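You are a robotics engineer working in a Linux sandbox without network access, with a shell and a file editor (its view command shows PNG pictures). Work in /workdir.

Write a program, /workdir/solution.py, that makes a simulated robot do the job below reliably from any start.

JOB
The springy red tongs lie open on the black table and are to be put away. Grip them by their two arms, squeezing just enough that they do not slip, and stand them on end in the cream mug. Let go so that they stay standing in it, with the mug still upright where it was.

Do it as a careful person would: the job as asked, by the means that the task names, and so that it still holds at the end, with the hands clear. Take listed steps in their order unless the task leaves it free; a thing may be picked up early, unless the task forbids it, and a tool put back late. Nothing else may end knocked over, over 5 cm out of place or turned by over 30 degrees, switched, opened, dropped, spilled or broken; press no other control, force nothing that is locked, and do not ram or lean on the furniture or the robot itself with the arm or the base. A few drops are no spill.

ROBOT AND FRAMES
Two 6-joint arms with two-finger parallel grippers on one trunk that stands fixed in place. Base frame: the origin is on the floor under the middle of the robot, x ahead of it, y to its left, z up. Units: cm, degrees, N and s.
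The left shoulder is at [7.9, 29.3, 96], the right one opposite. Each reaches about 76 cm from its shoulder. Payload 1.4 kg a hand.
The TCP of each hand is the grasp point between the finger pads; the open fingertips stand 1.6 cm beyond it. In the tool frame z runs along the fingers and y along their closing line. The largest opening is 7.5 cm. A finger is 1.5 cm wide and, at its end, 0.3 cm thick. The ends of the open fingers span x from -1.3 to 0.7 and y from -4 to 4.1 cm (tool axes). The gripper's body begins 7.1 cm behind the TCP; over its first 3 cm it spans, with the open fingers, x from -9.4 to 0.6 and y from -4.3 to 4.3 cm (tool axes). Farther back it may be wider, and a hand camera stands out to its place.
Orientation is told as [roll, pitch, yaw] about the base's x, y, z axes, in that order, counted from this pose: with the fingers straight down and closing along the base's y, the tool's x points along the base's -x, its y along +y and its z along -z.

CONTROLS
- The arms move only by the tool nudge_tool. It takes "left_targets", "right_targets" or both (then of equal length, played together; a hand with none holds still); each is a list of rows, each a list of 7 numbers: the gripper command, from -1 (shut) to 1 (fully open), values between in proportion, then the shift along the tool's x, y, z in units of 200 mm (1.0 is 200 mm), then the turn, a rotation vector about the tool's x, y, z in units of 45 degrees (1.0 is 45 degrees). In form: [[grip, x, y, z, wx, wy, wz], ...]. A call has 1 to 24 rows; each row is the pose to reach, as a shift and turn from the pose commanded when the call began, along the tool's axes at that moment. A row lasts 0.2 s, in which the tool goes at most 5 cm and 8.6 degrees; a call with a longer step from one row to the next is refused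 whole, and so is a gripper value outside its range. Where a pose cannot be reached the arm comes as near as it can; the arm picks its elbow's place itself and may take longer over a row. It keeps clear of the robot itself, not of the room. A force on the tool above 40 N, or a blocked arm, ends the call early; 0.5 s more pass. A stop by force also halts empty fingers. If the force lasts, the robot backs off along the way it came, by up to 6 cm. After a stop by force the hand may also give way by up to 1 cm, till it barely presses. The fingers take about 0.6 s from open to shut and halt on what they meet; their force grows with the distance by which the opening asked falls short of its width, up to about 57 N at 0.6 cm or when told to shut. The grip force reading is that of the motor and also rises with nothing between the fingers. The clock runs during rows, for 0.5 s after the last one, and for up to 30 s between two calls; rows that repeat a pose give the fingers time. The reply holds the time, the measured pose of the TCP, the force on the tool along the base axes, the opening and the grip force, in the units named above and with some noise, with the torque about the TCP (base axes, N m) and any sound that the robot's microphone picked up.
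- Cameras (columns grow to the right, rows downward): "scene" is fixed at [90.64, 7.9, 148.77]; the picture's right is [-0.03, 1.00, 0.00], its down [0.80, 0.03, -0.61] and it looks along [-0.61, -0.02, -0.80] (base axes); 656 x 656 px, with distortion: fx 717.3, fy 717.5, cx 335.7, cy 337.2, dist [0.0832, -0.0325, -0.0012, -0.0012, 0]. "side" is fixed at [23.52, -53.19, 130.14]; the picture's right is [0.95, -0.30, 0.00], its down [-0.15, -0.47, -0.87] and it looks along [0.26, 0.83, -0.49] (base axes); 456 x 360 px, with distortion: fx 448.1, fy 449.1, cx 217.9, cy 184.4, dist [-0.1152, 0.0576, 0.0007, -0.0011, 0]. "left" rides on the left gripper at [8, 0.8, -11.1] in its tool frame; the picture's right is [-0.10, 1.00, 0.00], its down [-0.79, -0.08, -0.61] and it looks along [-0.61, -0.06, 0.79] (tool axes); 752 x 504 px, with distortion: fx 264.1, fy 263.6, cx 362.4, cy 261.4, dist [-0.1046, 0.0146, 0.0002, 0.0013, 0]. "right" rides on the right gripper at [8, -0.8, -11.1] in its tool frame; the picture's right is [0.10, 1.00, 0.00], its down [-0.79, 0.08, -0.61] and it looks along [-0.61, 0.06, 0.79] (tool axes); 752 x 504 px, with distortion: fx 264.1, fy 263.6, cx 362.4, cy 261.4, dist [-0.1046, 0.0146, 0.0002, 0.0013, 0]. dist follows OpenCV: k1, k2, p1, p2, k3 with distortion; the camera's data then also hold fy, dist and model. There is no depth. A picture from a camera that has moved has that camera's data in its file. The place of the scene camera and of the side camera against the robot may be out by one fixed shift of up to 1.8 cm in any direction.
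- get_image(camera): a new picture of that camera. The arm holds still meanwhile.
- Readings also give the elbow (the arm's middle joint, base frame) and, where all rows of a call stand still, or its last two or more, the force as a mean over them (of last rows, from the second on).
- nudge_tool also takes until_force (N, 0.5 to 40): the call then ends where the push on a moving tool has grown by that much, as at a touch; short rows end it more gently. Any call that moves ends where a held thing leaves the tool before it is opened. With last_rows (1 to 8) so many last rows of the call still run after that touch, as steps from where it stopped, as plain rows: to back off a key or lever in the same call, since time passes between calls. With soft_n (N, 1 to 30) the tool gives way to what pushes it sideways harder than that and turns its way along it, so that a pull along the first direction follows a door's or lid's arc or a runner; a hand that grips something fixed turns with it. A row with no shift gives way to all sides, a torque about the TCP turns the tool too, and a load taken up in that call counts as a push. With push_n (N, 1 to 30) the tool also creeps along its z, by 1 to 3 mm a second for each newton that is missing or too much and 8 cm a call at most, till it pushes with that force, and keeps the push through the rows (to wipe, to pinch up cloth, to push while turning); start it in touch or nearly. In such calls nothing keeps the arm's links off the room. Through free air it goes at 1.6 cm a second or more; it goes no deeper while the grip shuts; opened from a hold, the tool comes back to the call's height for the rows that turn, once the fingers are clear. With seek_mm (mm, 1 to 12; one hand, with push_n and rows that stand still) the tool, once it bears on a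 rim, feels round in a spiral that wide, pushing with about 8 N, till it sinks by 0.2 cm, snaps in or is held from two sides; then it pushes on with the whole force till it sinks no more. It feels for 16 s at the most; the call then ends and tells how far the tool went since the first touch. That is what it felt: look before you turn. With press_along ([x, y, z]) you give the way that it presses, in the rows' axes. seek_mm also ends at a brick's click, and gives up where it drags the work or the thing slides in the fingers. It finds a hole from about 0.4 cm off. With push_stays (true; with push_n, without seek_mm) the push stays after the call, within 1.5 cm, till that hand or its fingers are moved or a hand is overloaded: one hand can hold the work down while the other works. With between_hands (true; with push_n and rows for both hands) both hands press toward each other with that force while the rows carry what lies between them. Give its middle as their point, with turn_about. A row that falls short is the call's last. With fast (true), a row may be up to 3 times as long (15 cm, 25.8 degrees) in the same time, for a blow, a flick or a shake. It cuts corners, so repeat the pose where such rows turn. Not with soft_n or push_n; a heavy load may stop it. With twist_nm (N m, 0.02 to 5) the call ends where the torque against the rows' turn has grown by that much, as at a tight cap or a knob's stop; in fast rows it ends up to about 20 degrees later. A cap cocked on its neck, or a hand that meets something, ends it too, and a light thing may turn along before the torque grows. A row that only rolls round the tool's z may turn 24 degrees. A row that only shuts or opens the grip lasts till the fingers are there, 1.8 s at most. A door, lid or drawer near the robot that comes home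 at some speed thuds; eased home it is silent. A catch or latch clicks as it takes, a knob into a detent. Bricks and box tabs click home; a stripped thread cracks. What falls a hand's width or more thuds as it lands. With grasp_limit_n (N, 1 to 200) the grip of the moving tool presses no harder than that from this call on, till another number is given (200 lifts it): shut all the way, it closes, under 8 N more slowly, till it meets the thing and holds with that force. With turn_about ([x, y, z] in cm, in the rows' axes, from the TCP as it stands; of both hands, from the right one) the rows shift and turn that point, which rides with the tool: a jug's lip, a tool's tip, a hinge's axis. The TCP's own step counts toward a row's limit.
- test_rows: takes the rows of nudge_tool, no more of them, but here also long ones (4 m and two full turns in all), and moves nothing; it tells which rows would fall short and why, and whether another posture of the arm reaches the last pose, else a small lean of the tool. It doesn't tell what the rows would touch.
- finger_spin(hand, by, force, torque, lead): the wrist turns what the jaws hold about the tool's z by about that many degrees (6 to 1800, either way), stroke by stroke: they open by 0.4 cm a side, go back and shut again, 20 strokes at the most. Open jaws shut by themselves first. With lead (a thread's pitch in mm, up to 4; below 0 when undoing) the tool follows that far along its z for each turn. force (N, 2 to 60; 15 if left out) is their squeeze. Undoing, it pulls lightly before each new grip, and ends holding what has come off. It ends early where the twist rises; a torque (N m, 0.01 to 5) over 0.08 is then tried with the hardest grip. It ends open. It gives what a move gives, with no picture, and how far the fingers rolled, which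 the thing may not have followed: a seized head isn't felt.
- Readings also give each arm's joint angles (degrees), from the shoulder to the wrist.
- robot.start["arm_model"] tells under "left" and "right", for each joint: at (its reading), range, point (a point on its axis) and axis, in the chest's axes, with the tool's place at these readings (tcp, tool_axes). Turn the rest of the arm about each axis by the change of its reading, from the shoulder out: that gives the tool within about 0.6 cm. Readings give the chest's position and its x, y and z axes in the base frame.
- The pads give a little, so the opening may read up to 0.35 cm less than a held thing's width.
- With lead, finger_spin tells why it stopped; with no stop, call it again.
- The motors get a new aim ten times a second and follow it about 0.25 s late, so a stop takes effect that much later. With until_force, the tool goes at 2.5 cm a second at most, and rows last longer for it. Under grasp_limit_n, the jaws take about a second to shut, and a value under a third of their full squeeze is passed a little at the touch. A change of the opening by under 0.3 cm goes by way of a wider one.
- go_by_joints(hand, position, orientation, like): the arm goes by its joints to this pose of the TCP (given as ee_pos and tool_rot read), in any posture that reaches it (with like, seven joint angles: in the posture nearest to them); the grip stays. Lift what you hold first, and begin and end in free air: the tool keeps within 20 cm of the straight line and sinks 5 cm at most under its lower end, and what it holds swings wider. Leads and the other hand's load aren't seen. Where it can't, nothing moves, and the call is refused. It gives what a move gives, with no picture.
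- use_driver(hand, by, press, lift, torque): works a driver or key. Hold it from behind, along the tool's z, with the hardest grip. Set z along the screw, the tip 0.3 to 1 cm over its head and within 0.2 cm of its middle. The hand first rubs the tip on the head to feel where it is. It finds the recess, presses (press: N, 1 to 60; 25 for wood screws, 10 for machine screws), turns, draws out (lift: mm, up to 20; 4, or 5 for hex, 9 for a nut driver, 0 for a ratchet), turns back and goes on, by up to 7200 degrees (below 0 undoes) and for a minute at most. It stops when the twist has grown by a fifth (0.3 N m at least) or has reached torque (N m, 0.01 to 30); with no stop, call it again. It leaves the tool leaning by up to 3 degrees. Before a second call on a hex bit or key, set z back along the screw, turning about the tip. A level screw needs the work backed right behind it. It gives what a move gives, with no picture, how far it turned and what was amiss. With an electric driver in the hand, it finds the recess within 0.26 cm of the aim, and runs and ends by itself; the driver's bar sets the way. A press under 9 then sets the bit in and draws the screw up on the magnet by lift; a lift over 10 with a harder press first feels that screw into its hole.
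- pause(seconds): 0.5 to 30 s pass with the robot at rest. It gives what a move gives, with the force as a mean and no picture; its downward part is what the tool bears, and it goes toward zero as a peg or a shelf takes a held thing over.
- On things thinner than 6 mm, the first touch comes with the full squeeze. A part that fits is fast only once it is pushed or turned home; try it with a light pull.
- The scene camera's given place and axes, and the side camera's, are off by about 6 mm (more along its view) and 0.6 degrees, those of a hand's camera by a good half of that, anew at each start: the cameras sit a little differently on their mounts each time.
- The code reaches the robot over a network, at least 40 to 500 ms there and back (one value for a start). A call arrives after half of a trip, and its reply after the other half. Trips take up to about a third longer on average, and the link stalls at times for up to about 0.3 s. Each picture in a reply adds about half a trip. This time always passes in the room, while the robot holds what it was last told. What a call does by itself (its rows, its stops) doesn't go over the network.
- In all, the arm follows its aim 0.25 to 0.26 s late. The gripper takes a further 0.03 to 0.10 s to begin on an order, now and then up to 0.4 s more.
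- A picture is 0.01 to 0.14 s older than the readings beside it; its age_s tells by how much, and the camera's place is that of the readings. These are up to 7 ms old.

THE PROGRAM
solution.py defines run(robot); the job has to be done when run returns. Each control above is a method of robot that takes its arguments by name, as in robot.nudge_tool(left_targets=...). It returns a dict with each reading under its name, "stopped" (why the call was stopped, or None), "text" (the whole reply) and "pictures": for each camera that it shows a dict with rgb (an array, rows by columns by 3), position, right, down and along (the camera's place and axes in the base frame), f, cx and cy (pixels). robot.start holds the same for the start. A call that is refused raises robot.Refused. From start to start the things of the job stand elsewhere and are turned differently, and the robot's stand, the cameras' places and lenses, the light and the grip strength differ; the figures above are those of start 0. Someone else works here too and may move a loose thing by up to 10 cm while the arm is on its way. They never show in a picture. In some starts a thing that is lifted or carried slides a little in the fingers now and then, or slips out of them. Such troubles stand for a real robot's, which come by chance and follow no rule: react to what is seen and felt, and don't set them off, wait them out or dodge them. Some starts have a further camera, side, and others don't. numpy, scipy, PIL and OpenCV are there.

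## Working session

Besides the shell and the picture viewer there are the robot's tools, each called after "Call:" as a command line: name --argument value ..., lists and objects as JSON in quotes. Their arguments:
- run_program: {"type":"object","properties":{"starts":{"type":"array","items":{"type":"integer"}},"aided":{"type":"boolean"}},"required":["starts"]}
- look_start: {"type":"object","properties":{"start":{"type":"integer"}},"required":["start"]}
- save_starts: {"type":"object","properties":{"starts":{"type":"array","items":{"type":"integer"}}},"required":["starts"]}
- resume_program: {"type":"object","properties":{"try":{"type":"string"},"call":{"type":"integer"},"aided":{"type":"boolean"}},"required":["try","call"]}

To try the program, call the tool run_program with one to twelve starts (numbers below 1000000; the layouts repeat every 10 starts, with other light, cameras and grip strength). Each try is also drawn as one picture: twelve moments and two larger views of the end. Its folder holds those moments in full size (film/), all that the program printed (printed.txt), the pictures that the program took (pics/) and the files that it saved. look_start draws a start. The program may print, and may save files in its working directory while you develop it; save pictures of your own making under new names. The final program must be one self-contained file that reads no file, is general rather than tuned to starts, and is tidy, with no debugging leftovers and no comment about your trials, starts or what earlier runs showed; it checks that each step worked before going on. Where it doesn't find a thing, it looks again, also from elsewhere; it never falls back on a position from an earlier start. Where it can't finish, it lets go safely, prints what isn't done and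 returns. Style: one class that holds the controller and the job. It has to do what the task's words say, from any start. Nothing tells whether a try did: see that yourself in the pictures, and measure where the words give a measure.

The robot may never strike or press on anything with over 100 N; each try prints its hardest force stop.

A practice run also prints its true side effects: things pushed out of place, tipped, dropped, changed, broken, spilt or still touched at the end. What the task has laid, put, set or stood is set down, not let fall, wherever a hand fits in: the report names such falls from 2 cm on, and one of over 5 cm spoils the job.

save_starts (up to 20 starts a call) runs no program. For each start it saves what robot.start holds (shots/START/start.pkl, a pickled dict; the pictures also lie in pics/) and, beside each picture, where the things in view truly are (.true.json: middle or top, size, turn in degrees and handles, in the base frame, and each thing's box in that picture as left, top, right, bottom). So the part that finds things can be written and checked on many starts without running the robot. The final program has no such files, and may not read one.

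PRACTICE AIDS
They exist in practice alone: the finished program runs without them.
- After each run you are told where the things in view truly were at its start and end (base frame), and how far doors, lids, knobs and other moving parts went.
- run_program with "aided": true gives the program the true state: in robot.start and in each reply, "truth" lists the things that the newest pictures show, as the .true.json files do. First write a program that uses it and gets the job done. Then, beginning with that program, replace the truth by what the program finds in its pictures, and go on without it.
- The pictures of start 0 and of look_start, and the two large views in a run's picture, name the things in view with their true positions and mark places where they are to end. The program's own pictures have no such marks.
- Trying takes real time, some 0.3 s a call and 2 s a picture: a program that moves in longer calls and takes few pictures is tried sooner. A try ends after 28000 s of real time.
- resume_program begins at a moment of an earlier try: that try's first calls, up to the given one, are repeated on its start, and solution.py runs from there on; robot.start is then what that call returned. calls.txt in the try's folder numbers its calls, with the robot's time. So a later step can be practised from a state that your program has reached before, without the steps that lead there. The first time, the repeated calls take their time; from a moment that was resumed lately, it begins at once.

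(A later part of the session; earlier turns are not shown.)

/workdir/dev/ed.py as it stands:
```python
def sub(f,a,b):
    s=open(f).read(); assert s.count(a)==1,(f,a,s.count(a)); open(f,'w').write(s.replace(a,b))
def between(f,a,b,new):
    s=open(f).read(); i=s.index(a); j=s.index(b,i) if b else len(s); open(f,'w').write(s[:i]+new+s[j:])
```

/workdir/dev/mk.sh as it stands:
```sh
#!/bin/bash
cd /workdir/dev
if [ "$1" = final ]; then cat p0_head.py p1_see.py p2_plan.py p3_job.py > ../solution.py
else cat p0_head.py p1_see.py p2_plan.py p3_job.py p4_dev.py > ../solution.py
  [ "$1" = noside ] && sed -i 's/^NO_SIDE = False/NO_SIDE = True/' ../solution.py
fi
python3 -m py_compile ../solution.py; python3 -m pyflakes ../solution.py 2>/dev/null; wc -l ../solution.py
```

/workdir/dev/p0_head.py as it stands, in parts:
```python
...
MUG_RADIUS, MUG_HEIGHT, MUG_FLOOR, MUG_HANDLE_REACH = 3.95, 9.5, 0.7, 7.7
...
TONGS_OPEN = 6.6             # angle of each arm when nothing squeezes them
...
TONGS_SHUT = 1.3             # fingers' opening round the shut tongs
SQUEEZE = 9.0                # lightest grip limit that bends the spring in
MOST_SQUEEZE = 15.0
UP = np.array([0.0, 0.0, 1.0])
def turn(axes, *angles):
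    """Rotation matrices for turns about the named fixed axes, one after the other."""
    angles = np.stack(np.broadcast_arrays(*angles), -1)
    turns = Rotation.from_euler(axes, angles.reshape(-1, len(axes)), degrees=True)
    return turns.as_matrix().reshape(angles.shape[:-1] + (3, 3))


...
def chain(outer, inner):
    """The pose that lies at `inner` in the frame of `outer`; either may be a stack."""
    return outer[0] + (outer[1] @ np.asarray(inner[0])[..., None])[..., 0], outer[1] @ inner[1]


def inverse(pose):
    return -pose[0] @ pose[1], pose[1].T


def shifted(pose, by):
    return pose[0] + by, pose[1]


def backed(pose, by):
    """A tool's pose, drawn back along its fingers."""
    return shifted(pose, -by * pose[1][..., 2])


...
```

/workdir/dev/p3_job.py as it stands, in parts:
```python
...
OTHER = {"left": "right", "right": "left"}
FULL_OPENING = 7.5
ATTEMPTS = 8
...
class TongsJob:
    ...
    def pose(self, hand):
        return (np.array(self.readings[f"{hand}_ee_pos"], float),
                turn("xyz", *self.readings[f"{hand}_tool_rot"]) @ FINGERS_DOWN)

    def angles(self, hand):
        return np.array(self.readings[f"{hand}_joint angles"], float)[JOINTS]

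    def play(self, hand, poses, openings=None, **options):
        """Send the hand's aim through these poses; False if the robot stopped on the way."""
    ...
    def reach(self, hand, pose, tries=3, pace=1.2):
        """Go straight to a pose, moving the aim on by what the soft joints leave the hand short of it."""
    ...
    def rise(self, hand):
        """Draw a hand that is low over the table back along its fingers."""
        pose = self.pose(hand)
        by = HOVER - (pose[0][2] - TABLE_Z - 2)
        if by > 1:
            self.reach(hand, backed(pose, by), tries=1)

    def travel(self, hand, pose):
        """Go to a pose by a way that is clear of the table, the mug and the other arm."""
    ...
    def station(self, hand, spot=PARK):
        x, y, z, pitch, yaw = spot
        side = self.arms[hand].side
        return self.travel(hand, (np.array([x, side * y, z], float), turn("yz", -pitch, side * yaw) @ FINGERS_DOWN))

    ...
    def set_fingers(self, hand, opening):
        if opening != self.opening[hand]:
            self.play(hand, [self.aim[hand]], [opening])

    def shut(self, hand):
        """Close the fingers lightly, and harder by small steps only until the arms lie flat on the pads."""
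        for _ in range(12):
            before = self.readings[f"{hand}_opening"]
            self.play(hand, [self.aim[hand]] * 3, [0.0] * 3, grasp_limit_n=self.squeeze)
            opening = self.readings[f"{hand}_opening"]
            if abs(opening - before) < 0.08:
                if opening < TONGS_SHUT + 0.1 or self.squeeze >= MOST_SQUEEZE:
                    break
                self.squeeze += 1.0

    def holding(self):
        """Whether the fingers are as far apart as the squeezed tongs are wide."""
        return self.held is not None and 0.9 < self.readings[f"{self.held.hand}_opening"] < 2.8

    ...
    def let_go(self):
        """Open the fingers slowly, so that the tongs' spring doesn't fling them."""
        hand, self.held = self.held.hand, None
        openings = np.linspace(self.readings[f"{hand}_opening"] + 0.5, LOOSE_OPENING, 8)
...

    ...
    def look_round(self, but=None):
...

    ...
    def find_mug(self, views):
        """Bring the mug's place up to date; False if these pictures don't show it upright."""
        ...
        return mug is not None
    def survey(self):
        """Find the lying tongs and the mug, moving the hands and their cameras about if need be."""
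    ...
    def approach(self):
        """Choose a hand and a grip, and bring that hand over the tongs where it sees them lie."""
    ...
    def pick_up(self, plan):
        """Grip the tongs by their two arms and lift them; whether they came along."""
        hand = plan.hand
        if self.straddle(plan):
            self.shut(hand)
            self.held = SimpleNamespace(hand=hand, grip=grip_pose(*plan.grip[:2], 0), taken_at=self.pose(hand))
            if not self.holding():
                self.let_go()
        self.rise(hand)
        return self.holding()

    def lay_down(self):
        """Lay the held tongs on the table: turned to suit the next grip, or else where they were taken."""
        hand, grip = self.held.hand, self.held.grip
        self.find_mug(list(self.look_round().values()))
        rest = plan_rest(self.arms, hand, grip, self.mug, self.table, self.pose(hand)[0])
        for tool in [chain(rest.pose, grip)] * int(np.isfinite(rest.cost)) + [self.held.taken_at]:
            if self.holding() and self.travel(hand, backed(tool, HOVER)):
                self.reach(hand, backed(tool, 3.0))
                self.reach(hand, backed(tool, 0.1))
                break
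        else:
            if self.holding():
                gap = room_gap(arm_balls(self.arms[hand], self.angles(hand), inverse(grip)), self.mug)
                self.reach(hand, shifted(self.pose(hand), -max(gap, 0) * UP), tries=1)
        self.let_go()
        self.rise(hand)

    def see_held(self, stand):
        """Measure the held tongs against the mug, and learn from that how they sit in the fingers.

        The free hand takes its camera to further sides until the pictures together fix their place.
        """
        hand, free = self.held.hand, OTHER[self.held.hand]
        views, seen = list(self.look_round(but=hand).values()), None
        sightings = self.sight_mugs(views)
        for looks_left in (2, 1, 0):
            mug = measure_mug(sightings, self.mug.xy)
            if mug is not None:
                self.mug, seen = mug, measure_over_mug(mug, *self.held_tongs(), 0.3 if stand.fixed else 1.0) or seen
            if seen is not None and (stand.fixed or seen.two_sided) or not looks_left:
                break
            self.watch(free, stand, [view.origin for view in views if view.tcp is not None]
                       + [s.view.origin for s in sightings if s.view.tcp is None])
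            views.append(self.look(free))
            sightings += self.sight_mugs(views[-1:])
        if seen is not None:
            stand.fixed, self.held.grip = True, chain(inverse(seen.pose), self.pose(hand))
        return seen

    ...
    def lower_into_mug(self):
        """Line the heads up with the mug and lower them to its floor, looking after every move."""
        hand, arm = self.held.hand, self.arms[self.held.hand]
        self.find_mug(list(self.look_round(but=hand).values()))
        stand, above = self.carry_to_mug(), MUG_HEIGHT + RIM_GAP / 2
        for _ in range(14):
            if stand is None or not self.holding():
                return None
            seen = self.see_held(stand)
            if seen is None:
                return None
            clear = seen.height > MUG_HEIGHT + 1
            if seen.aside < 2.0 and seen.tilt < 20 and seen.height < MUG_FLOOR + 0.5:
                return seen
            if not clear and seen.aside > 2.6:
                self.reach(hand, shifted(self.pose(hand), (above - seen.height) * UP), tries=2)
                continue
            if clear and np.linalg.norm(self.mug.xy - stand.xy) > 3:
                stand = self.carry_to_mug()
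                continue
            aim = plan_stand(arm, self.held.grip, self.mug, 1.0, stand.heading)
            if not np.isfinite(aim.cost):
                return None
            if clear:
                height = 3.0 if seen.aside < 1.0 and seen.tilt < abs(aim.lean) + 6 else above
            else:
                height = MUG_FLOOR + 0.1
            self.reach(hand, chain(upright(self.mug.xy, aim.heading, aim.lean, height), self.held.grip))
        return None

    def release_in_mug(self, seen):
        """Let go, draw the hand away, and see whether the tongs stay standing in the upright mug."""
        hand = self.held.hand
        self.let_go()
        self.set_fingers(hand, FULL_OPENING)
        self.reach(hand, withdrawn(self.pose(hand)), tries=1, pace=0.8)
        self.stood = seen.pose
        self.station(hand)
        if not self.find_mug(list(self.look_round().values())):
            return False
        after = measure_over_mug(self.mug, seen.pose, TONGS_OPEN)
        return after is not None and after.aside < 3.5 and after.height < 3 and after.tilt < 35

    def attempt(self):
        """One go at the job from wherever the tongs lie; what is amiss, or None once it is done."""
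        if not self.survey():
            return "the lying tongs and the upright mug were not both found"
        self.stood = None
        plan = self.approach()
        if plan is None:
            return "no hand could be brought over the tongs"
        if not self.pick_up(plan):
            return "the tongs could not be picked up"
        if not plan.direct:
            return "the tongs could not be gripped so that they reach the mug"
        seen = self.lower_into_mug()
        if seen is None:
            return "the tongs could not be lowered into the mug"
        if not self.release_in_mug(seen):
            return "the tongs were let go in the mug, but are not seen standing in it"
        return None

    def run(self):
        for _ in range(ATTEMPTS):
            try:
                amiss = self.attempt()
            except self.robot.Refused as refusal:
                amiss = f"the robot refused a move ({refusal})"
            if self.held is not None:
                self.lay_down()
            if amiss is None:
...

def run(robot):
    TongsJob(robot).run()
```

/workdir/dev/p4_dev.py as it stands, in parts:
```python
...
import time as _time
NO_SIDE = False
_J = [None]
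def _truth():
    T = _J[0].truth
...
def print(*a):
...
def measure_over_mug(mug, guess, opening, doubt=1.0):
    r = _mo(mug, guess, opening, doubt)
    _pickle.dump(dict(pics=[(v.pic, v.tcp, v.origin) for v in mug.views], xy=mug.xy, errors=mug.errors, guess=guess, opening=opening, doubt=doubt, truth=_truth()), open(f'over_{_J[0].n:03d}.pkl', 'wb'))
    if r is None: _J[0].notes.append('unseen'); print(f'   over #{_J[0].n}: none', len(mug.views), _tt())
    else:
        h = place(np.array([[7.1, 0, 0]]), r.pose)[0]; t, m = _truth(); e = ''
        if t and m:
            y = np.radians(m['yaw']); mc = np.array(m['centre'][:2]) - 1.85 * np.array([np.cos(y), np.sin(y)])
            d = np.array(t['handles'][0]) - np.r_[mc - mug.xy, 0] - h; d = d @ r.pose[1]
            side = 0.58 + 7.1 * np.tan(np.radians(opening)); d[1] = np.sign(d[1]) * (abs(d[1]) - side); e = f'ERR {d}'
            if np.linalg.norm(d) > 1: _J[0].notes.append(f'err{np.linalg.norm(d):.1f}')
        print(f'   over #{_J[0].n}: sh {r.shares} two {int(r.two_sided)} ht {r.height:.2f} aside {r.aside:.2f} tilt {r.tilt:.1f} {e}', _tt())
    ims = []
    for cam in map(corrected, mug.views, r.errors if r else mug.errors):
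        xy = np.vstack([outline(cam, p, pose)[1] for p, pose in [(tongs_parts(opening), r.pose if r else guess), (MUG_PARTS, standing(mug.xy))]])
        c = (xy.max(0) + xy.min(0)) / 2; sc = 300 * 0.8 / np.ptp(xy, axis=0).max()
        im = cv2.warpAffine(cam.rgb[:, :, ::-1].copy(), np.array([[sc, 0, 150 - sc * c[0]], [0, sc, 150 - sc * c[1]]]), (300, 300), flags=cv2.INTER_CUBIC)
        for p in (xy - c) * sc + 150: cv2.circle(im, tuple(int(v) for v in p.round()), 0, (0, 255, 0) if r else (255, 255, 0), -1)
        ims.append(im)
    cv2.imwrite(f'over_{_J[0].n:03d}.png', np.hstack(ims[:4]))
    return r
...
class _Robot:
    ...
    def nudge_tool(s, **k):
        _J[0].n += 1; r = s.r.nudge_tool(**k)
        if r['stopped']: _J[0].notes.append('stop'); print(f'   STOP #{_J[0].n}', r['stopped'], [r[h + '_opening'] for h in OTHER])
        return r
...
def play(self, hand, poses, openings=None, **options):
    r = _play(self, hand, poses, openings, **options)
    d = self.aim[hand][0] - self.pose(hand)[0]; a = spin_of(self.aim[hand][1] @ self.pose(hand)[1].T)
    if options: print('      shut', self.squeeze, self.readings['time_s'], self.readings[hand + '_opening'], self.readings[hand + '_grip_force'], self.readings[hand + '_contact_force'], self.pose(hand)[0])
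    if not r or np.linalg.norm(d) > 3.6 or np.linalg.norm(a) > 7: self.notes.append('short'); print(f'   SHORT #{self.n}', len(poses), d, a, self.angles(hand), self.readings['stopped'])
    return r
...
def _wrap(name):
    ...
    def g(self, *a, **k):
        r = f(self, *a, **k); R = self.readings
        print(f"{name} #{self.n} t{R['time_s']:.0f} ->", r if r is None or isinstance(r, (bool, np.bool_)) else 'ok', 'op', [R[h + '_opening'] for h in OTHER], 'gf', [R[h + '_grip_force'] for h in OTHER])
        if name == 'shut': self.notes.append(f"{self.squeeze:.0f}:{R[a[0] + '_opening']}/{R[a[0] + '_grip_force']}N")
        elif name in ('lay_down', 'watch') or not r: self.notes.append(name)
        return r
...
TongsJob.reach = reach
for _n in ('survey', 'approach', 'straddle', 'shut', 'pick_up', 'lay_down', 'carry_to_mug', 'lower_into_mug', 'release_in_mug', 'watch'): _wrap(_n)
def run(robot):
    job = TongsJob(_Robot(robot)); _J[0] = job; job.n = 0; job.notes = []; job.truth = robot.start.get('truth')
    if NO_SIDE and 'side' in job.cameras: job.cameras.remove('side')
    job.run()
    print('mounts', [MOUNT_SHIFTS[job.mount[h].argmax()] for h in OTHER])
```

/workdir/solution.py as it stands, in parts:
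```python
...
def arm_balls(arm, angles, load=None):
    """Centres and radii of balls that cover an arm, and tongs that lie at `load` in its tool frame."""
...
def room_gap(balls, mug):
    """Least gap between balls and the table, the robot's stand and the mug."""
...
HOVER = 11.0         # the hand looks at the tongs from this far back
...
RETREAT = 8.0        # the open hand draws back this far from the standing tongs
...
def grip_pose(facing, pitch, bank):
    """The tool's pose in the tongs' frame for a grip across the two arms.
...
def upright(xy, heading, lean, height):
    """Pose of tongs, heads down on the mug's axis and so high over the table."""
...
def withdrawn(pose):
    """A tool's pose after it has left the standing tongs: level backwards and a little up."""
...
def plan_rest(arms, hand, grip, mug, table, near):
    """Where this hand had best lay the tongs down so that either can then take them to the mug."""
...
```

Call:
run_program --starts '[19,25,28,16,22,29,7,30,31,33,34,35]' --aided true

```text
start 19: the program ran to its end; ended at 110 s after 72 calls; force stops 0; side effects: none; picture: runs/012_start19/film.png
truly, at the start (base frame, cm): tongs middle [53.1, 19.8, 77.5], turned 158.0 degrees; mug middle [52.2, 5.0, 80.7], turned 70.0 degrees; small screw lid middle [66.0, -14.0, 76.7], turned -90.0 degrees; stalk end middle [65.2, 29.8, 76.1], turned 60.0 degrees; leaf crumb middle [66.5, 22.0, 76.1], turned 30.0 degrees; leaf crumb middle [67.2, 36.0, 76.1], turned -40.0 degrees; leaf crumb middle [70.0, 12.0, 76.1], turned -80.0 degrees
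truly, at the end (base frame, cm): tongs middle [51.1, 2.1, 87.0], turned 105.0 degrees; used mug top [51.6, 3.3, 76.7], turned 70.0 degrees; mug middle [52.2, 5.0, 80.7], turned 70.0 degrees; stalk end middle [65.2, 29.8, 76.1], turned 60.0 degrees; stalk end middle [63.9, 49.2, 76.1], turned -55.0 degrees; leaf crumb middle [67.2, 36.0, 76.1], turned -40.0 degrees; leaf crumb middle [66.5, 22.0, 76.1], turned 30.0 degrees
truly, parts that move: scale tare button slides from 0 (shut) to 2 (open) mm: -0 at the start, -0 to -0 on the way, -0 at the end; scale power button slides from 0 (shut) to 2 (open) mm: -0 at the start, -0 to -0 on the way, -0 at the end; syrup pump slides from 0 (shut) to 13 (open) mm: -0 at the start, -0 to -0 on the way, -0 at the end
Done: the tongs stand in the mug. ['10:1.37/6.5N', 'lay_down', '11:1.31/9.8N', 'watch', 'watch', 'err1.4']

start 25: the program ran to its end; ended at 80 s after 49 calls; force stops 0; side effects: none; picture: runs/012_start25/film.png
truly, at the start (base frame, cm): tongs middle [60.1, 12.8, 77.5], turned -121.0 degrees; used mug top [44.4, -13.8, 76.7], turned -151.0 degrees; mug middle [42.8, -14.7, 80.7], turned -151.0 degrees; small screw lid middle [71.0, -19.0, 76.7], turned -90.0 degrees
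truly, at the end (base frame, cm): tongs middle [43.4, -14.4, 86.9], turned 56.0 degrees; used mug top [44.4, -13.8, 76.7], turned -151.0 degrees; mug middle [42.8, -14.7, 80.7], turned -151.0 degrees
truly, parts that move: scale tare button slides from 0 (shut) to 2 (open) mm: -0 at the start, -0 to -0 on the way, -0 at the end; scale power button slides from 0 (shut) to 2 (open) mm: -0 at the start, -0 to -0 on the way, -0 at the end; syrup pump slides from 0 (shut) to 13 (open) mm: -0 at the start, -0 to -0 on the way, -0 at the end
Done: the tongs stand in the mug. ['9:1.34/12.6N', 'watch', 'watch', 'watch', 'err1.4']

start 28: the program ran to its end; ended at 79 s after 48 calls; force stops 0; side effects: none; picture: runs/012_start28/film.png
truly, at the start (base frame, cm): tongs middle [45.4, 11.1, 77.5], turned -147.0 degrees; used mug top [47.4, -10.9, 76.7], turned -136.0 degrees; mug middle [46.1, -12.2, 80.7], turned -136.0 degrees; small screw lid middle [71.0, -14.0, 76.7], turned -90.0 degrees
truly, at the end (base frame, cm): tongs middle [46.6, -11.7, 86.9], turned 57.0 degrees; used mug top [47.4, -10.9, 76.7], turned -136.0 degrees; mug middle [46.1, -12.2, 80.7], turned -136.0 degrees
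truly, parts that move: scale tare button slides from 0 (shut) to 2 (open) mm: -0 at the start, -0 to -0 on the way, -0 at the end; scale power button slides from 0 (shut) to 2 (open) mm: -0 at the start, -0 to -0 on the way, -0 at the end
Done: the tongs stand in the mug. ['10:1.34/7.3N', 'watch', 'watch', 'err1.3']

start 16: the program ran to its end; ended at 116 s after 90 calls; force stops 0; side effects: none; picture: runs/012_start16/film.png
truly, at the start (base frame, cm): tongs middle [54.1, 16.0, 77.5], turned 144.0 degrees; used mug top [57.5, 0.3, 76.7], turned -51.0 degrees; mug middle [58.6, -1.1, 80.7], turned -51.0 degrees; small screw lid middle [71.0, -14.0, 76.7], turned -90.0 degrees
truly, at the end (base frame, cm): tongs middle [56.9, -0.7, 86.9], turned 170.0 degrees; used mug top [57.5, 0.3, 76.7], turned -51.0 degrees
truly, parts that move: scale tare button slides from 0 (shut) to 2 (open) mm: -0 at the start, -0 to -0 on the way, -0 at the end; syrup pump slides from 0 (shut) to 13 (open) mm: -0 at the start, -0 to -0 on the way, -0 at the end; scale power button slides from 0 (shut) to 2 (open) mm: -0 at the start, -0 to -0 on the way, -0 at the end
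Done: the tongs stand in the mug. ['straddle', 'pick_up', '11:1.32/9.3N', 'lay_down', '12:1.31/10.3N', 'watch', 'err1.4']

start 22: the program ran to its end; ended at 92 s after 53 calls; force stops 0; side effects: none; picture: runs/012_start22/film.png
truly, at the start (base frame, cm): tongs middle [57.3, -2.6, 77.5], turned -78.0 degrees; mug middle [61.0, -22.6, 80.7], turned -77.0 degrees
truly, at the end (base frame, cm): tongs middle [61.3, -21.7, 86.9], turned 155.0 degrees; used mug top [60.6, -20.8, 76.7], turned -77.0 degrees; mug middle [61.0, -22.6, 80.7], turned -77.0 degrees
truly, parts that move: scale tare button slides from 0 (shut) to 2 (open) mm: -0 at the start, -0 to -0 on the way, -0 at the end; scale power button slides from 0 (shut) to 2 (open) mm: -0 at the start, -0 to -0 on the way, -0 at the end; syrup pump slides from 0 (shut) to 13 (open) mm: -0 at the start, -0 to -0 on the way, -0 at the end
Done: the tongs stand in the mug. ['15:1.44/15.2N', 'watch', 'err1.4']

start 29: the program ran to its end; ended at 152 s after 94 calls; force stops 0; side effects: none; picture: runs/012_start29/film.png
truly, at the start (base frame, cm): tongs middle [53.1, 19.8, 77.5], turned 158.0 degrees; used mug top [51.6, 3.3, 76.7], turned 70.0 degrees; mug middle [52.2, 5.0, 80.7], turned 70.0 degrees; small screw lid middle [66.0, -14.0, 76.7], turned -90.0 degrees; leaf crumb middle [66.5, 22.0, 76.1], turned 30.0 degrees; open packing jar middle [72.5, -21.5, 81.2], turned -75.0 degrees
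truly, at the end (base frame, cm): tongs middle [51.3, 2.3, 87.0], turned 166.0 degrees; used mug top [51.6, 3.3, 76.7], turned 70.0 degrees; mug middle [52.2, 5.0, 80.7], turned 70.0 degrees
truly, parts that move: scale tare button slides from 0 (shut) to 2 (open) mm: -0 at the start, -0 to -0 on the way, -0 at the end; syrup pump slides from 0 (shut) to 13 (open) mm: -0 at the start, -0 to -0 on the way, -0 at the end; scale power button slides from 0 (shut) to 2 (open) mm: -0 at the start, -0 to -0 on the way, -0 at the end
Done: the tongs stand in the mug. ['straddle', 'pick_up', '10:1.34/7.4N', 'lay_down', '11:1.29/13.2N', 'watch', 'err1.4']

start 7: the program ran to its end; ended at 73 s after 42 calls; force stops 0; side effects: none; picture: runs/012_start7/film.png
truly, at the start (base frame, cm): tongs middle [44.9, 11.7, 77.5], turned -158.0 degrees; mug middle [39.8, -3.7, 80.7], turned -129.0 degrees
truly, at the end (base frame, cm): tongs middle [40.3, -2.7, 87.1], turned 158.0 degrees; used mug top [40.9, -2.3, 76.7], turned -129.0 degrees; mug middle [39.8, -3.7, 80.7], turned -129.0 degrees; small screw lid middle [66.0, -19.0, 76.7], turned -90.0 degrees
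truly, parts that move: scale tare button slides from 0 (shut) to 2 (open) mm: -0 at the start, -0 to -0 on the way, -0 at the end; scale power button slides from 0 (shut) to 2 (open) mm: -0 at the start, -0 to -0 on the way, -0 at the end
Done: the tongs stand in the mug. ['10:1.31/12.0N', 'watch', 'err1.3']

start 30: the program ran to its end; ended at 74 s after 41 calls; force stops 0; side effects: none; picture: runs/012_start30/film.png
truly, at the start (base frame, cm): tongs middle [45.7, 6.9, 77.5], turned 53.0 degrees; used mug top [65.8, 4.1, 76.7], turned -97.0 degrees; mug middle [65.6, 2.3, 80.7], turned -97.0 degrees; stalk end middle [70.2, 29.8, 76.1], turned 60.0 degrees; leaf crumb middle [71.5, 22.0, 76.1], turned 30.0 degrees
truly, at the end (base frame, cm): tongs middle [65.3, 3.1, 86.9], turned 136.0 degrees; used mug top [65.8, 4.1, 76.7], turned -97.0 degrees
truly, parts that move: scale tare button slides from 0 (shut) to 2 (open) mm: -0 at the start, -0 to -0 on the way, -0 at the end; scale power button slides from 0 (shut) to 2 (open) mm: -0 at the start, -0 to -0 on the way, -0 at the end; syrup pump slides from 0 (shut) to 13 (open) mm: -0 at the start, -0 to -0 on the way, -0 at the end
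Done: the tongs stand in the mug. ['10:1.37/6.8N', 'watch', 'err1.4']

start 31: the program ran to its end; ended at 119 s after 80 calls; force stops 0; side effects: none; picture: runs/012_start31/film.png
truly, at the start (base frame, cm): tongs middle [58.2, 11.5, 77.5], turned 173.0 degrees; used mug top [59.5, -6.0, 76.7], turned -149.0 degrees; mug middle [58.0, -6.9, 80.7], turned -149.0 degrees
truly, at the end (base frame, cm): tongs middle [58.8, -6.7, 87.0], turned -130.0 degrees; used mug top [59.5, -6.0, 76.7], turned -149.0 degrees; stalk end middle [63.9, 44.1, 76.1], turned -55.0 degrees; stalk end middle [65.2, 24.8, 76.1], turned 60.0 degrees; leaf crumb middle [67.2, 31.0, 76.1], turned -40.0 degrees; mug middle [57.9, -7.0, 80.7], turned -149.0 degrees
truly, parts that move: scale tare button slides from 0 (shut) to 2 (open) mm: -0 at the start, -0 to -0 on the way, -0 at the end; scale power button slides from 0 (shut) to 2 (open) mm: -0 at the start, -0 to -0 on the way, -0 at the end; syrup pump slides from 0 (shut) to 13 (open) mm: -0 at the start, -0 to -0 on the way, -0 at the end
Done: the tongs stand in the mug. ['12:1.32/10.3N', 'lay_down', '12:1.33/14.8N', 'watch', 'watch', 'err1.4']

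start 33: the program ran to its end; ended at 83 s after 55 calls; force stops 0; side effects: none; picture: runs/012_start33/film.png
truly, at the start (base frame, cm): tongs middle [50.5, 13.2, 77.5], turned 48.0 degrees; used mug top [63.1, -7.3, 76.7], turned 160.0 degrees; mug middle [61.4, -6.7, 80.7], turned 160.0 degrees
truly, at the end (base frame, cm): tongs middle [62.4, -8.2, 86.9], turned -31.0 degrees; used mug top [63.1, -7.3, 76.7], turned 160.0 degrees
truly, parts that move: scale tare button slides from 0 (shut) to 2 (open) mm: -0 at the start, -0 to -0 on the way, -0 at the end; syrup pump slides from 0 (shut) to 13 (open) mm: -0 at the start, -0 to -0 on the way, -0 at the end
Done: the tongs stand in the mug. ['11:1.3/10.1N', 'watch', 'watch', 'watch', 'err1.2', 'err1.3']

start 34: the program ran to its end; ended at 70 s after 51 calls; force stops 0; side effects: none; picture: runs/012_start34/film.png
truly, at the start (base frame, cm): tongs middle [59.7, 13.9, 77.5], turned 93.0 degrees; used mug top [63.1, -6.9, 76.7], turned -69.0 degrees; stalk end middle [70.2, 19.8, 76.1], turned 60.0 degrees; leaf crumb middle [71.5, 12.0, 76.1], turned 30.0 degrees; mug middle [63.7, -8.6, 80.7], turned -69.0 degrees
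truly, at the end (base frame, cm): tongs middle [62.5, -7.9, 86.9], turned 149.0 degrees; used mug top [63.1, -6.9, 76.7], turned -69.0 degrees
truly, parts that move: scale tare button slides from 0 (shut) to 2 (open) mm: -0 at the start, -0 to -0 on the way, -0 at the end; scale power button slides from 0 (shut) to 2 (open) mm: -0 at the start, -0 to -0 on the way, -0 at the end; syrup pump slides from 0 (shut) to 13 (open) mm: -0 at the start, -0 to -0 on the way, -0 at the end
Done: the tongs stand in the mug. ['11:1.3/8.1N', 'watch', 'err1.4']

start 35: the program ran to its end; ended at 67 s after 45 calls; force stops 0; side effects: none; picture: runs/012_start35/film.png
truly, at the start (base frame, cm): tongs middle [60.1, 12.8, 77.5], turned -121.0 degrees; used mug top [44.4, -13.8, 76.7], turned -151.0 degrees; mug middle [42.8, -14.7, 80.7], turned -151.0 degrees
truly, at the end (base frame, cm): tongs middle [43.5, -14.5, 87.0], turned 117.0 degrees; used mug top [44.3, -13.8, 76.7], turned -151.0 degrees; mug middle [42.8, -14.7, 80.7], turned -151.0 degrees
truly, parts that move: scale tare button slides from 0 (shut) to 2 (open) mm: -0 at the start, -0 to -0 on the way, -0 at the end; scale power button slides from 0 (shut) to 2 (open) mm: -0 at the start, -0 to -0 on the way, -0 at the end
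Done: the tongs stand in the mug. ['10:1.31/9.6N', 'watch', 'err1.4']
```

```bash
cd /workdir/runs && for d in 012*; do echo == $d; grep -E "over #" $d/log.txt | sed -e 's/  */ /g; s/| T h.*yaw [-0-9.]*//; s/z\[\([0-9.]*\).*/z\1/'; done; grep "shut" 012_start22/log.txt | cut -c1-60
```

```text
== 012_start16
 over #70: sh [0.48 0.71] two 1 ht 14.12 aside 1.60 tilt 3.6 ERR [-0.15 -0.31 -0.08]  tilt 89 z90.0
 over #75: sh [0.51 0.64] two 1 ht 12.59 aside 0.17 tilt 0.3 ERR [-0.11 -0.31 -0.14]  tilt 90 z88.5
 over #79: sh [0.51 0.47] two 1 ht 3.15 aside 0.31 tilt 1.0 ERR [ 0.04 -0.37 0.01]  tilt 91 z78.9
 over #82: sh [0.53 0.46] two 1 ht 0.87 aside 0.14 tilt 0.6 ERR [ 0.06 -0.35 -0.12]  tilt 90 z76.7
 over #89: sh [0.51 0.45 0.48] two 1 ht 0.49 aside 0.21 tilt 0.8 ERR [-0.11 1.35 -0.08]  tilt 90 z76.7
== 012_start19
 over #56: sh [0.44 0.55] two 0 ht 15.11 aside 0.71 tilt 2.8 ERR [-0.16 -0.12 -0.54]  tilt 91 z91.0
 over #58: sh [0.45 0.55 0.29] two 1 ht 15.18 aside 0.84 tilt 2.7 ERR [ 0.01 -0.15 -0.36]  tilt 91 z91.0
 over #61: sh [0.36 0.23] two 1 ht 3.12 aside 0.27 tilt 1.4 ERR [-0.07 -0.18 -0.15]  tilt 89 z79.0
 over #64: sh [0.34 0.23] two 1 ht 0.93 aside 0.16 tilt 0.9 ERR [ 0.02 -0.23 -0.22]  tilt 90 z76.7
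 over #71: sh [0.59 0.51 0.53] two 1 ht 0.64 aside 0.09 tilt 1.2 ERR [-0.06 -1.39 -0.05]  tilt 89 z76.7
== 012_start22
 over #39: sh [0.61 0.42] two 1 ht 13.93 aside 1.00 tilt 4.9 ERR [-0.2 -0.41 -0.26]  tilt 85 z89.8
 over #42: sh [0.51 0.42] two 1 ht 3.03 aside 0.41 tilt 4.8 ERR [-0.13 -0.37 -0.21]  tilt 85 z78.9
 over #45: sh [0.52 0.39] two 1 ht 0.95 aside 0.58 tilt 5.3 ERR [-0.05 -0.43 -0.18]  tilt 86 z76.7
 over #52: sh [0.62 0.28 0.34] two 1 ht 0.78 aside 0.22 tilt 0.7 ERR [ 0.18 1.38 -0.06]  tilt 90 z76.7
== 012_start25
 over #26: sh [0.46] two 0 ht 12.89 aside 0.92 tilt 6.6 ERR [-0.12 -0.16 -0.2 ]  tilt 84 z88.7
 over #28: sh [0.37 0.34] two 0 ht 12.94 aside 1.12 tilt 5.9 ERR [-0.11 -0.25 -0.25]  tilt 84 z88.7
 over #30: sh [0.34 0.39 0.76] two 1 ht 12.94 aside 1.02 tilt 6.1 ERR [-0.08 -0.28 0.14]  tilt 84 z88.7
 over #34: sh [0.38] two 0 ht 12.57 aside 0.90 tilt 5.1 ERR [0.06 0.05 0.18]  tilt 86 z88.2
 over #38: sh [0.33] two 0 ht 2.77 aside 0.42 tilt 4.4 ERR [-0.05 0.09 0.32]  tilt 85 z78.6
 over #41: sh [0.33] two 0 ht 0.80 aside 0.43 tilt 4.4 ERR [-0.12 0.15 0.33]  tilt 86 z76.7
 over #48: sh [0.57 0.48 0.54] two 1 ht 0.62 aside 0.39 tilt 0.6 ERR [ 0.02 -1.35 0.19]  tilt 90 z76.7
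== 012_start28
 over #29: sh [0.42 0.42] two 0 ht 14.19 aside 1.31 tilt 5.3 ERR [-0.15 -0.57 0.1 ]  tilt 85 z90.0
 over #31: sh [0.42 0.47 0.37] two 1 ht 14.16 aside 0.78 tilt 5.8 ERR [-0.16 -0.33 0.05]  tilt 85 z90.0
 over #36: sh [0.28 0.32] two 1 ht 3.07 aside 0.71 tilt 4.9 ERR [-0.01 -0.49 -0.05]  tilt 86 z78.8
 over #40: sh [0.33] two 0 ht 0.94 aside 0.41 tilt 4.2 ERR [-0. -0.25 -0.09]  tilt 87 z76.7
 over #47: sh [0.47 0.41 0.6 ] two 1 ht 0.54 aside 0.31 tilt 0.9 ERR [-0.06 1.31 0.17]  tilt 90 z76.7
== 012_start29
 over #74: sh [0.61 0.44] two 1 ht 15.21 aside 1.75 tilt 3.0 ERR [-0.27 -0.17 -0.29]  tilt 91 z91.3
 over #79: sh [0.59 0.51] two 1 ht 12.77 aside 0.24 tilt 0.4 ERR [-0.23 -0.2 -0.2 ]  tilt 90 z88.8
 over #83: sh [0.48 0.41] two 1 ht 3.31 aside 0.17 tilt 0.1 ERR [ 0.11 -0.34 -0.1 ]  tilt 90 z79.1
 over #86: sh [0.49 0.39] two 1 ht 0.88 aside 0.46 tilt 1.1 ERR [ 0.09 -0.3 -0.06]  tilt 90 z76.7
 over #93: sh [0.61 0.42 0.56] two 1 ht 0.68 aside 0.14 tilt 1.0 ERR [ 0.07 -1.35 -0.04]  tilt 89 z76.7
== 012_start30
 over #27: sh [0.39 0.87] two 1 ht 13.20 aside 0.88 tilt 4.4 ERR [-0.1 -0.22 -0.18]  tilt 86 z89.0
 over #30: sh [0.47 0.62] two 1 ht 3.13 aside 0.13 tilt 0.7 ERR [ 0.12 -0.26 -0.03]  tilt 89 z78.9
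 over #33: sh [0.44 0.6 ] two 1 ht 0.98 aside 0.27 tilt 1.1 ERR [ 0.06 -0.28 0.02]  tilt 90 z76.7
 over #40: sh [0.53 0.41 0. ] two 1 ht 0.71 aside 0.26 tilt 0.6 ERR [ 0.11 -1.38 0.04]  tilt 90 z76.7
== 012_start31
 over #58: sh [0.38 0.65] two 0 ht 14.15 aside 1.46 tilt 1.8 ERR [-0.37 -0.26 -0.05]  tilt 89 z90.3
 over #60: sh [0.38 0.62 0.25] two 1 ht 14.25 aside 1.13 tilt 2.1 ERR [-0.14 -0.03 -0.06]  tilt 89 z90.2
 over #65: sh [0.33 0.29] two 0 ht 12.35 aside 0.40 tilt 1.0 ERR [-0.05 0.09 0.1 ]  tilt 90 z88.3
 over #69: sh [0.39 0.25] two 0 ht 3.17 aside 0.52 tilt 1.4 ERR [-0.02 -0.01 -0.1 ]  tilt 89 z79.0
 over #72: sh [0.37 0.28] two 1 ht 0.84 aside 0.68 tilt 1.3 ERR [ 0.05 -0.04 -0.1 ]  tilt 90 z76.7
 over #79: sh [0.47 0.47 0.56] two 1 ht 0.66 aside 0.13 tilt 0.9 ERR [-0.04 -1.37 0.1 ]  tilt 90 z76.7
== 012_start33
 over #29: sh [0.69] two 0 ht 13.86 aside 2.01 tilt 4.2 ERR [-0.03 -0.83 -0.09]  tilt 87 z89.7
 over #31: sh [0.69] two 0 ht 13.85 aside 2.01 tilt 4.2 ERR [-0.03 -0.86 -0.11]  tilt 87 z89.7
 over #33: sh [0.68 0.24] two 1 ht 13.89 aside 1.77 tilt 4.2 ERR [ 0.02 -1.23 -0.08]  tilt 87 z89.7
 over #37: sh [0.51 0.28] two 1 ht 12.86 aside 0.29 tilt 2.9 ERR [ 0.08 -0.76 -0.1 ]  tilt 91 z88.6
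 over #42: sh [0.39 0.16] two 1 ht 2.68 aside 0.77 tilt 1.2 ERR [ 0.17 -0.5 -0.07]  tilt 90 z78.4
 over #47: sh [0.37 0.16] two 1 ht 0.97 aside 0.32 tilt 1.9 ERR [ 0.06 -0.23 -0.14]  tilt 87 z76.7
 over #54: sh [0.49 0.54 0.43] two 1 ht 0.74 aside 0.22 tilt 0.7 ERR [0.14 1.31 0.1 ]  tilt 90 z76.7
== 012_start34
 over #30: sh [0.62 0.84] two 1 ht 13.30 aside 1.74 tilt 7.7 ERR [-0.19 -0.24 -0.23]  tilt 83 z89.1
 over #35: sh [0.68 0.85] two 1 ht 12.69 aside 0.48 tilt 4.1 ERR [-0.05 -0.26 -0.17]  tilt 86 z88.5
 over #40: sh [0.54 0.64] two 1 ht 3.06 aside 0.48 tilt 4.0 ERR [ 0. -0.33 -0.16]  tilt 86 z78.8
 over #43: sh [0.52 0.62] two 1 ht 1.09 aside 0.33 tilt 4.5 ERR [ 0.05 -0.33 -0.05]  tilt 86 z76.7
 over #50: sh [0.45 0.39 0.53] two 1 ht 0.42 aside 0.44 tilt 1.5 ERR [-0.18 1.38 -0.01]  tilt 90 z76.7
== 012_start35
 over #29: sh [0.33 0.44] two 1 ht 12.50 aside 0.35 tilt 6.0 ERR [-0.1 -0.44 -0.06]  tilt 84 z88.3
 over #34: sh [0.31 0.44] two 1 ht 3.20 aside 0.48 tilt 3.9 ERR [-0.02 -0.24 -0.19]  tilt 86 z79.0
 over #37: sh [0.26 0.42] two 1 ht 0.95 aside 0.55 tilt 4.4 ERR [ 0.01 -0.17 -0.2 ]  tilt 86 z76.7
 over #44: sh [0.49 0.49 0.65] two 1 ht 0.77 aside 0.13 tilt 2.7 ERR [ 0.06 -1.39 -0.01]  tilt 87 z76.7
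== 012_start7
 over #27: sh [0.44 0.34] two 1 ht 14.41 aside 0.83 tilt 5.3 ERR [-0.2 -0.53 -0.12]  tilt 85 z90.3
 over #31: sh [0.36 0.29] two 1 ht 3.07 aside 0.20 tilt 3.0 ERR [-0.16 -0.66 -0.16]  tilt 86 z78.9
 over #34: sh [0.34 0.29] two 1 ht 0.82 aside 0.31 tilt 4.1 ERR [-0.13 -0.68 -0.13]  tilt 85 z76.7
 over #41: sh [0.4 0.66 0.64] two 1 ht 0.74 aside 0.12 tilt 2.7 ERR [ 0.02 1.32 -0.13]  tilt 88 z76.8
      shut 9.0 31.3 2.1 5.0 [1.6, 1.4, 1.8] [55.74 -1.95 79.
      shut 9.0 33.2 1.78 6.1 [0.4, 1.5, 0.9] [55.75 -1.93 79
      shut 9.0 34.6 1.78 5.7 [1.2, 1.5, 1.3] [55.75 -1.93 79
      shut 10.0 36.0 1.53 7.0 [0.7, 0.6, 2.0] [55.78 -1.97 7
      shut 10.0 37.4 1.53 7.3 [0.5, 0.3, 1.7] [55.78 -1.97 7
      shut 11.0 38.8 1.53 7.1 [1.1, 0.3, 1.2] [55.78 -1.97 7
      shut 12.0 40.2 1.5 9.5 [4.1, 4.1, 2.9] [55.79 -1.98 79
      shut 13.0 41.5 1.5 9.4 [4.3, 4.0, 2.7] [55.79 -1.98 79
      shut 14.0 42.9 1.5 9.4 [3.7, 3.0, 2.0] [55.79 -1.98 79
      shut 15.0 44.3 1.44 15.2 [0.3, 0.5, 1.5] [55.78 -2.   
shut #31 t44 -> None op [7.5, 1.44] gf [0.0, 15.2]
```

```bash
cd /workdir/dev && cat > x.py <<'EOF'
from ed import *
sub('p0_head.py','MOST_SQUEEZE = 15.0','MOST_SQUEEZE = 13.0')
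f='p3_job.py'
between(f,'    def shut(self, hand):','    def holding','''    def shut(self, hand):
        """Close the fingers lightly, and harder by small steps only until the arms lie flat on the pads."""
        squeeze = self.squeeze
        for _ in range(12):
            before = self.readings[f"{hand}_opening"]
            self.play(hand, [self.aim[hand]] * 3, [0.0] * 3, grasp_limit_n=squeeze)
            opening = self.readings[f"{hand}_opening"]
            if abs(opening - before) < 0.08:
                if opening < TONGS_SHUT + 0.1 or squeeze >= MOST_SQUEEZE:
                    break
                squeeze += 1.0

''')
between(f,'    def lay_down(self):','    def see_held','''    def lay_down(self):
        """Lay the held tongs on the table: turned to suit the next grip, or else where they were taken."""
        hand, grip = self.held.hand, self.held.grip
        if self.held.in_mug:
            self.reach(hand, shifted(self.pose(hand), (MUG_HEIGHT + 2) * UP), tries=1)
        self.find_mug(list(self.look_round().values()))
        rest = plan_rest(self.arms, hand, grip, self.mug, self.table, self.pose(hand)[0])
        spots = [chain(rest.pose, grip)] if np.isfinite(rest.cost) else []
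        for tool in spots + [self.held.taken_at]:
            if self.holding() and self.travel(hand, backed(tool, HOVER)):
                self.reach(hand, backed(tool, 3.0))
                self.reach(hand, backed(tool, 0.1))
                break
        else:
            if self.holding():
                gap = room_gap(arm_balls(self.arms[hand], self.angles(hand), inverse(grip)), self.mug)
                self.reach(hand, shifted(self.pose(hand), -max(gap, 0) * UP), tries=1)
        if self.holding():
            self.let_go()
            self.rise(hand)

    def note_loss(self):
        """The tongs have slipped out: back away from where they may be, and squeeze harder next time."""
        hand, self.squeeze = self.held.hand, min(self.squeeze + 2, MOST_SQUEEZE)
        self.stood = upright(self.mug.xy, 0, 0, MUG_FLOOR)
        self.let_go()
        self.reach(hand, backed(self.pose(hand), RETREAT), tries=1)

''')
sub(f,'''            self.held = SimpleNamespace(hand=hand, grip=grip_pose(*plan.grip[:2], 0), taken_at=self.pose(hand))
''','''            self.held = SimpleNamespace(hand=hand, grip=grip_pose(*plan.grip[:2], 0),
                                        taken_at=self.pose(hand), in_mug=False)
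''')
sub(f,'''            clear = seen.height > MUG_HEIGHT + 1
''','''            clear = seen.height > MUG_HEIGHT + 1
''')
sub(f,'''            self.reach(hand, chain(upright(self.mug.xy, aim.heading''','''            self.held.in_mug = height < MUG_HEIGHT
            self.reach(hand, chain(upright(self.mug.xy, aim.heading''')
between(f,'    def release_in_mug','def run(robot)','''    def release_in_mug(self, seen):
        """Let go of the standing tongs and draw the open hand away from them."""
        hand, self.stood = self.held.hand, seen.pose
        self.let_go()
        self.set_fingers(hand, FULL_OPENING)
        self.reach(hand, withdrawn(self.pose(hand)), tries=1, pace=0.8)

    def stand_in_mug(self):
        """With both hands clear, whether two cameras show the tongs standing in the upright mug."""
        for hand in OTHER:
            self.station(hand)
        if not self.find_mug(list(self.look_round().values())):
            return False
        for twist in (0, 90, 45, 135):
            seen = measure_over_mug(self.mug, (self.stood[0], self.stood[1] @ turn("x", twist)), TONGS_OPEN)
            if seen and (seen.shares > 0.2).sum() > 1 and seen.aside < 3.5 and seen.height < 3 and seen.tilt < 35:
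                return True
        return False

    def attempt(self):
        """One go at the job, from the tongs as they lie to letting go in the mug; what is amiss if it fails."""
        plan = self.approach()
        if plan is None:
            return "no hand could be brought over the tongs"
        if not self.pick_up(plan):
            return "the tongs could not be picked up"
        if not plan.direct:
            return "the tongs could not be gripped so that they reach the mug"
        seen = self.lower_into_mug()
        if seen is None:
            return "the tongs could not be lowered into the mug"
        self.release_in_mug(seen)
        return "the tongs were let go in the mug, but are not seen standing in it"

    def work(self):
        """Try until the tongs are seen standing in the mug; None then, else what is amiss."""
        amiss = None
        for _ in range(ATTEMPTS):
            if not self.survey():
                return "the lying tongs and the upright mug were not both found"
            self.stood = None
            amiss = self.attempt()
            if self.holding():
                self.lay_down()
            if self.held is not None:
                self.note_loss()
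            if self.stood is not None and self.stand_in_mug():
                return None
        return amiss

    def run(self):
        try:
            amiss = self.work()
        except self.robot.Refused as refusal:
            amiss = f"the robot refused a move ({refusal})"
            if self.holding():
                self.lay_down()
        for hand in OTHER:
            self.station(hand)
        print("Done: the tongs stand in the mug." if amiss is None else f"Not done: {amiss}.")


''')
f='p4_dev.py'
sub(f,"side = 0.58 + 7.1 * np.tan(np.radians(opening))","side = 7.1 * np.tan(np.radians(6.6 - opening))")
sub(f,"'release_in_mug', 'watch')","'stand_in_mug', 'watch', 'note_loss')")
sub(f,'''f"{self.squeeze:.0f}:{R''','''f"{self.sq:.0f}:{R''')
sub(f,"if options: print('      shut', self.squeeze,","if options: self.sq = options['grasp_limit_n']; print('      shut', self.sq,")
sub(f,"NO_SIDE = False\n","NO_SIDE = False\nDROP = False\n")
sub(f,'''        _J[0].n += 1; r = s.r.nudge_tool(**k)
''','''        J = _J[0]; key = next(iter(k))
        if DROP and J.holding() and key.startswith(J.held.hand) and len(k) == 1 and len(k[key]) > 5 and k[key][-1][0] == -1 and 'DROP' not in J.notes and J.rng.random() < 0.45:
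            rows = k[key][:J.rng.integers(2, len(k[key]))]; J.notes.append('DROP'); J.n += 1
            r = s.r.nudge_tool(**{key: rows + [[0.1] + rows[-1][1:]] * (1 if len(rows) > 21 else 2)}); J.n += 1
            r = s.r.nudge_tool(**{key: [[-1, 0, 0, 0, 0, 0, 0]] * 3}); print('   DROP', J.n, r[J.held.hand + '_ee_pos'], r[J.held.hand + '_tool_rot'], r[J.held.hand + '_opening'])
            return {**r, 'stopped': 'dropped'}
        _J[0].n += 1; r = s.r.nudge_tool(**k)
''')
sub(f,"job.n = 0;","job.n = 0; job.rng = np.random.default_rng(int(robot.start['pictures']['scene']['rgb'].sum()));")
sub('mk.sh','''  [ "$1" = noside ] && sed -i 's/^NO_SIDE = False/NO_SIDE = True/' ../solution.py
''','''  for a in "$@"; do
    [ "$a" = noside ] && sed -i 's/^NO_SIDE = False/NO_SIDE = True/' ../solution.py
    [ "$a" = drop ] && sed -i 's/^DROP = False/DROP = True/' ../solution.py
  done
''')
EOF
python3 x.py && ./mk.sh drop
```

```text
1295 ../solution.py
```

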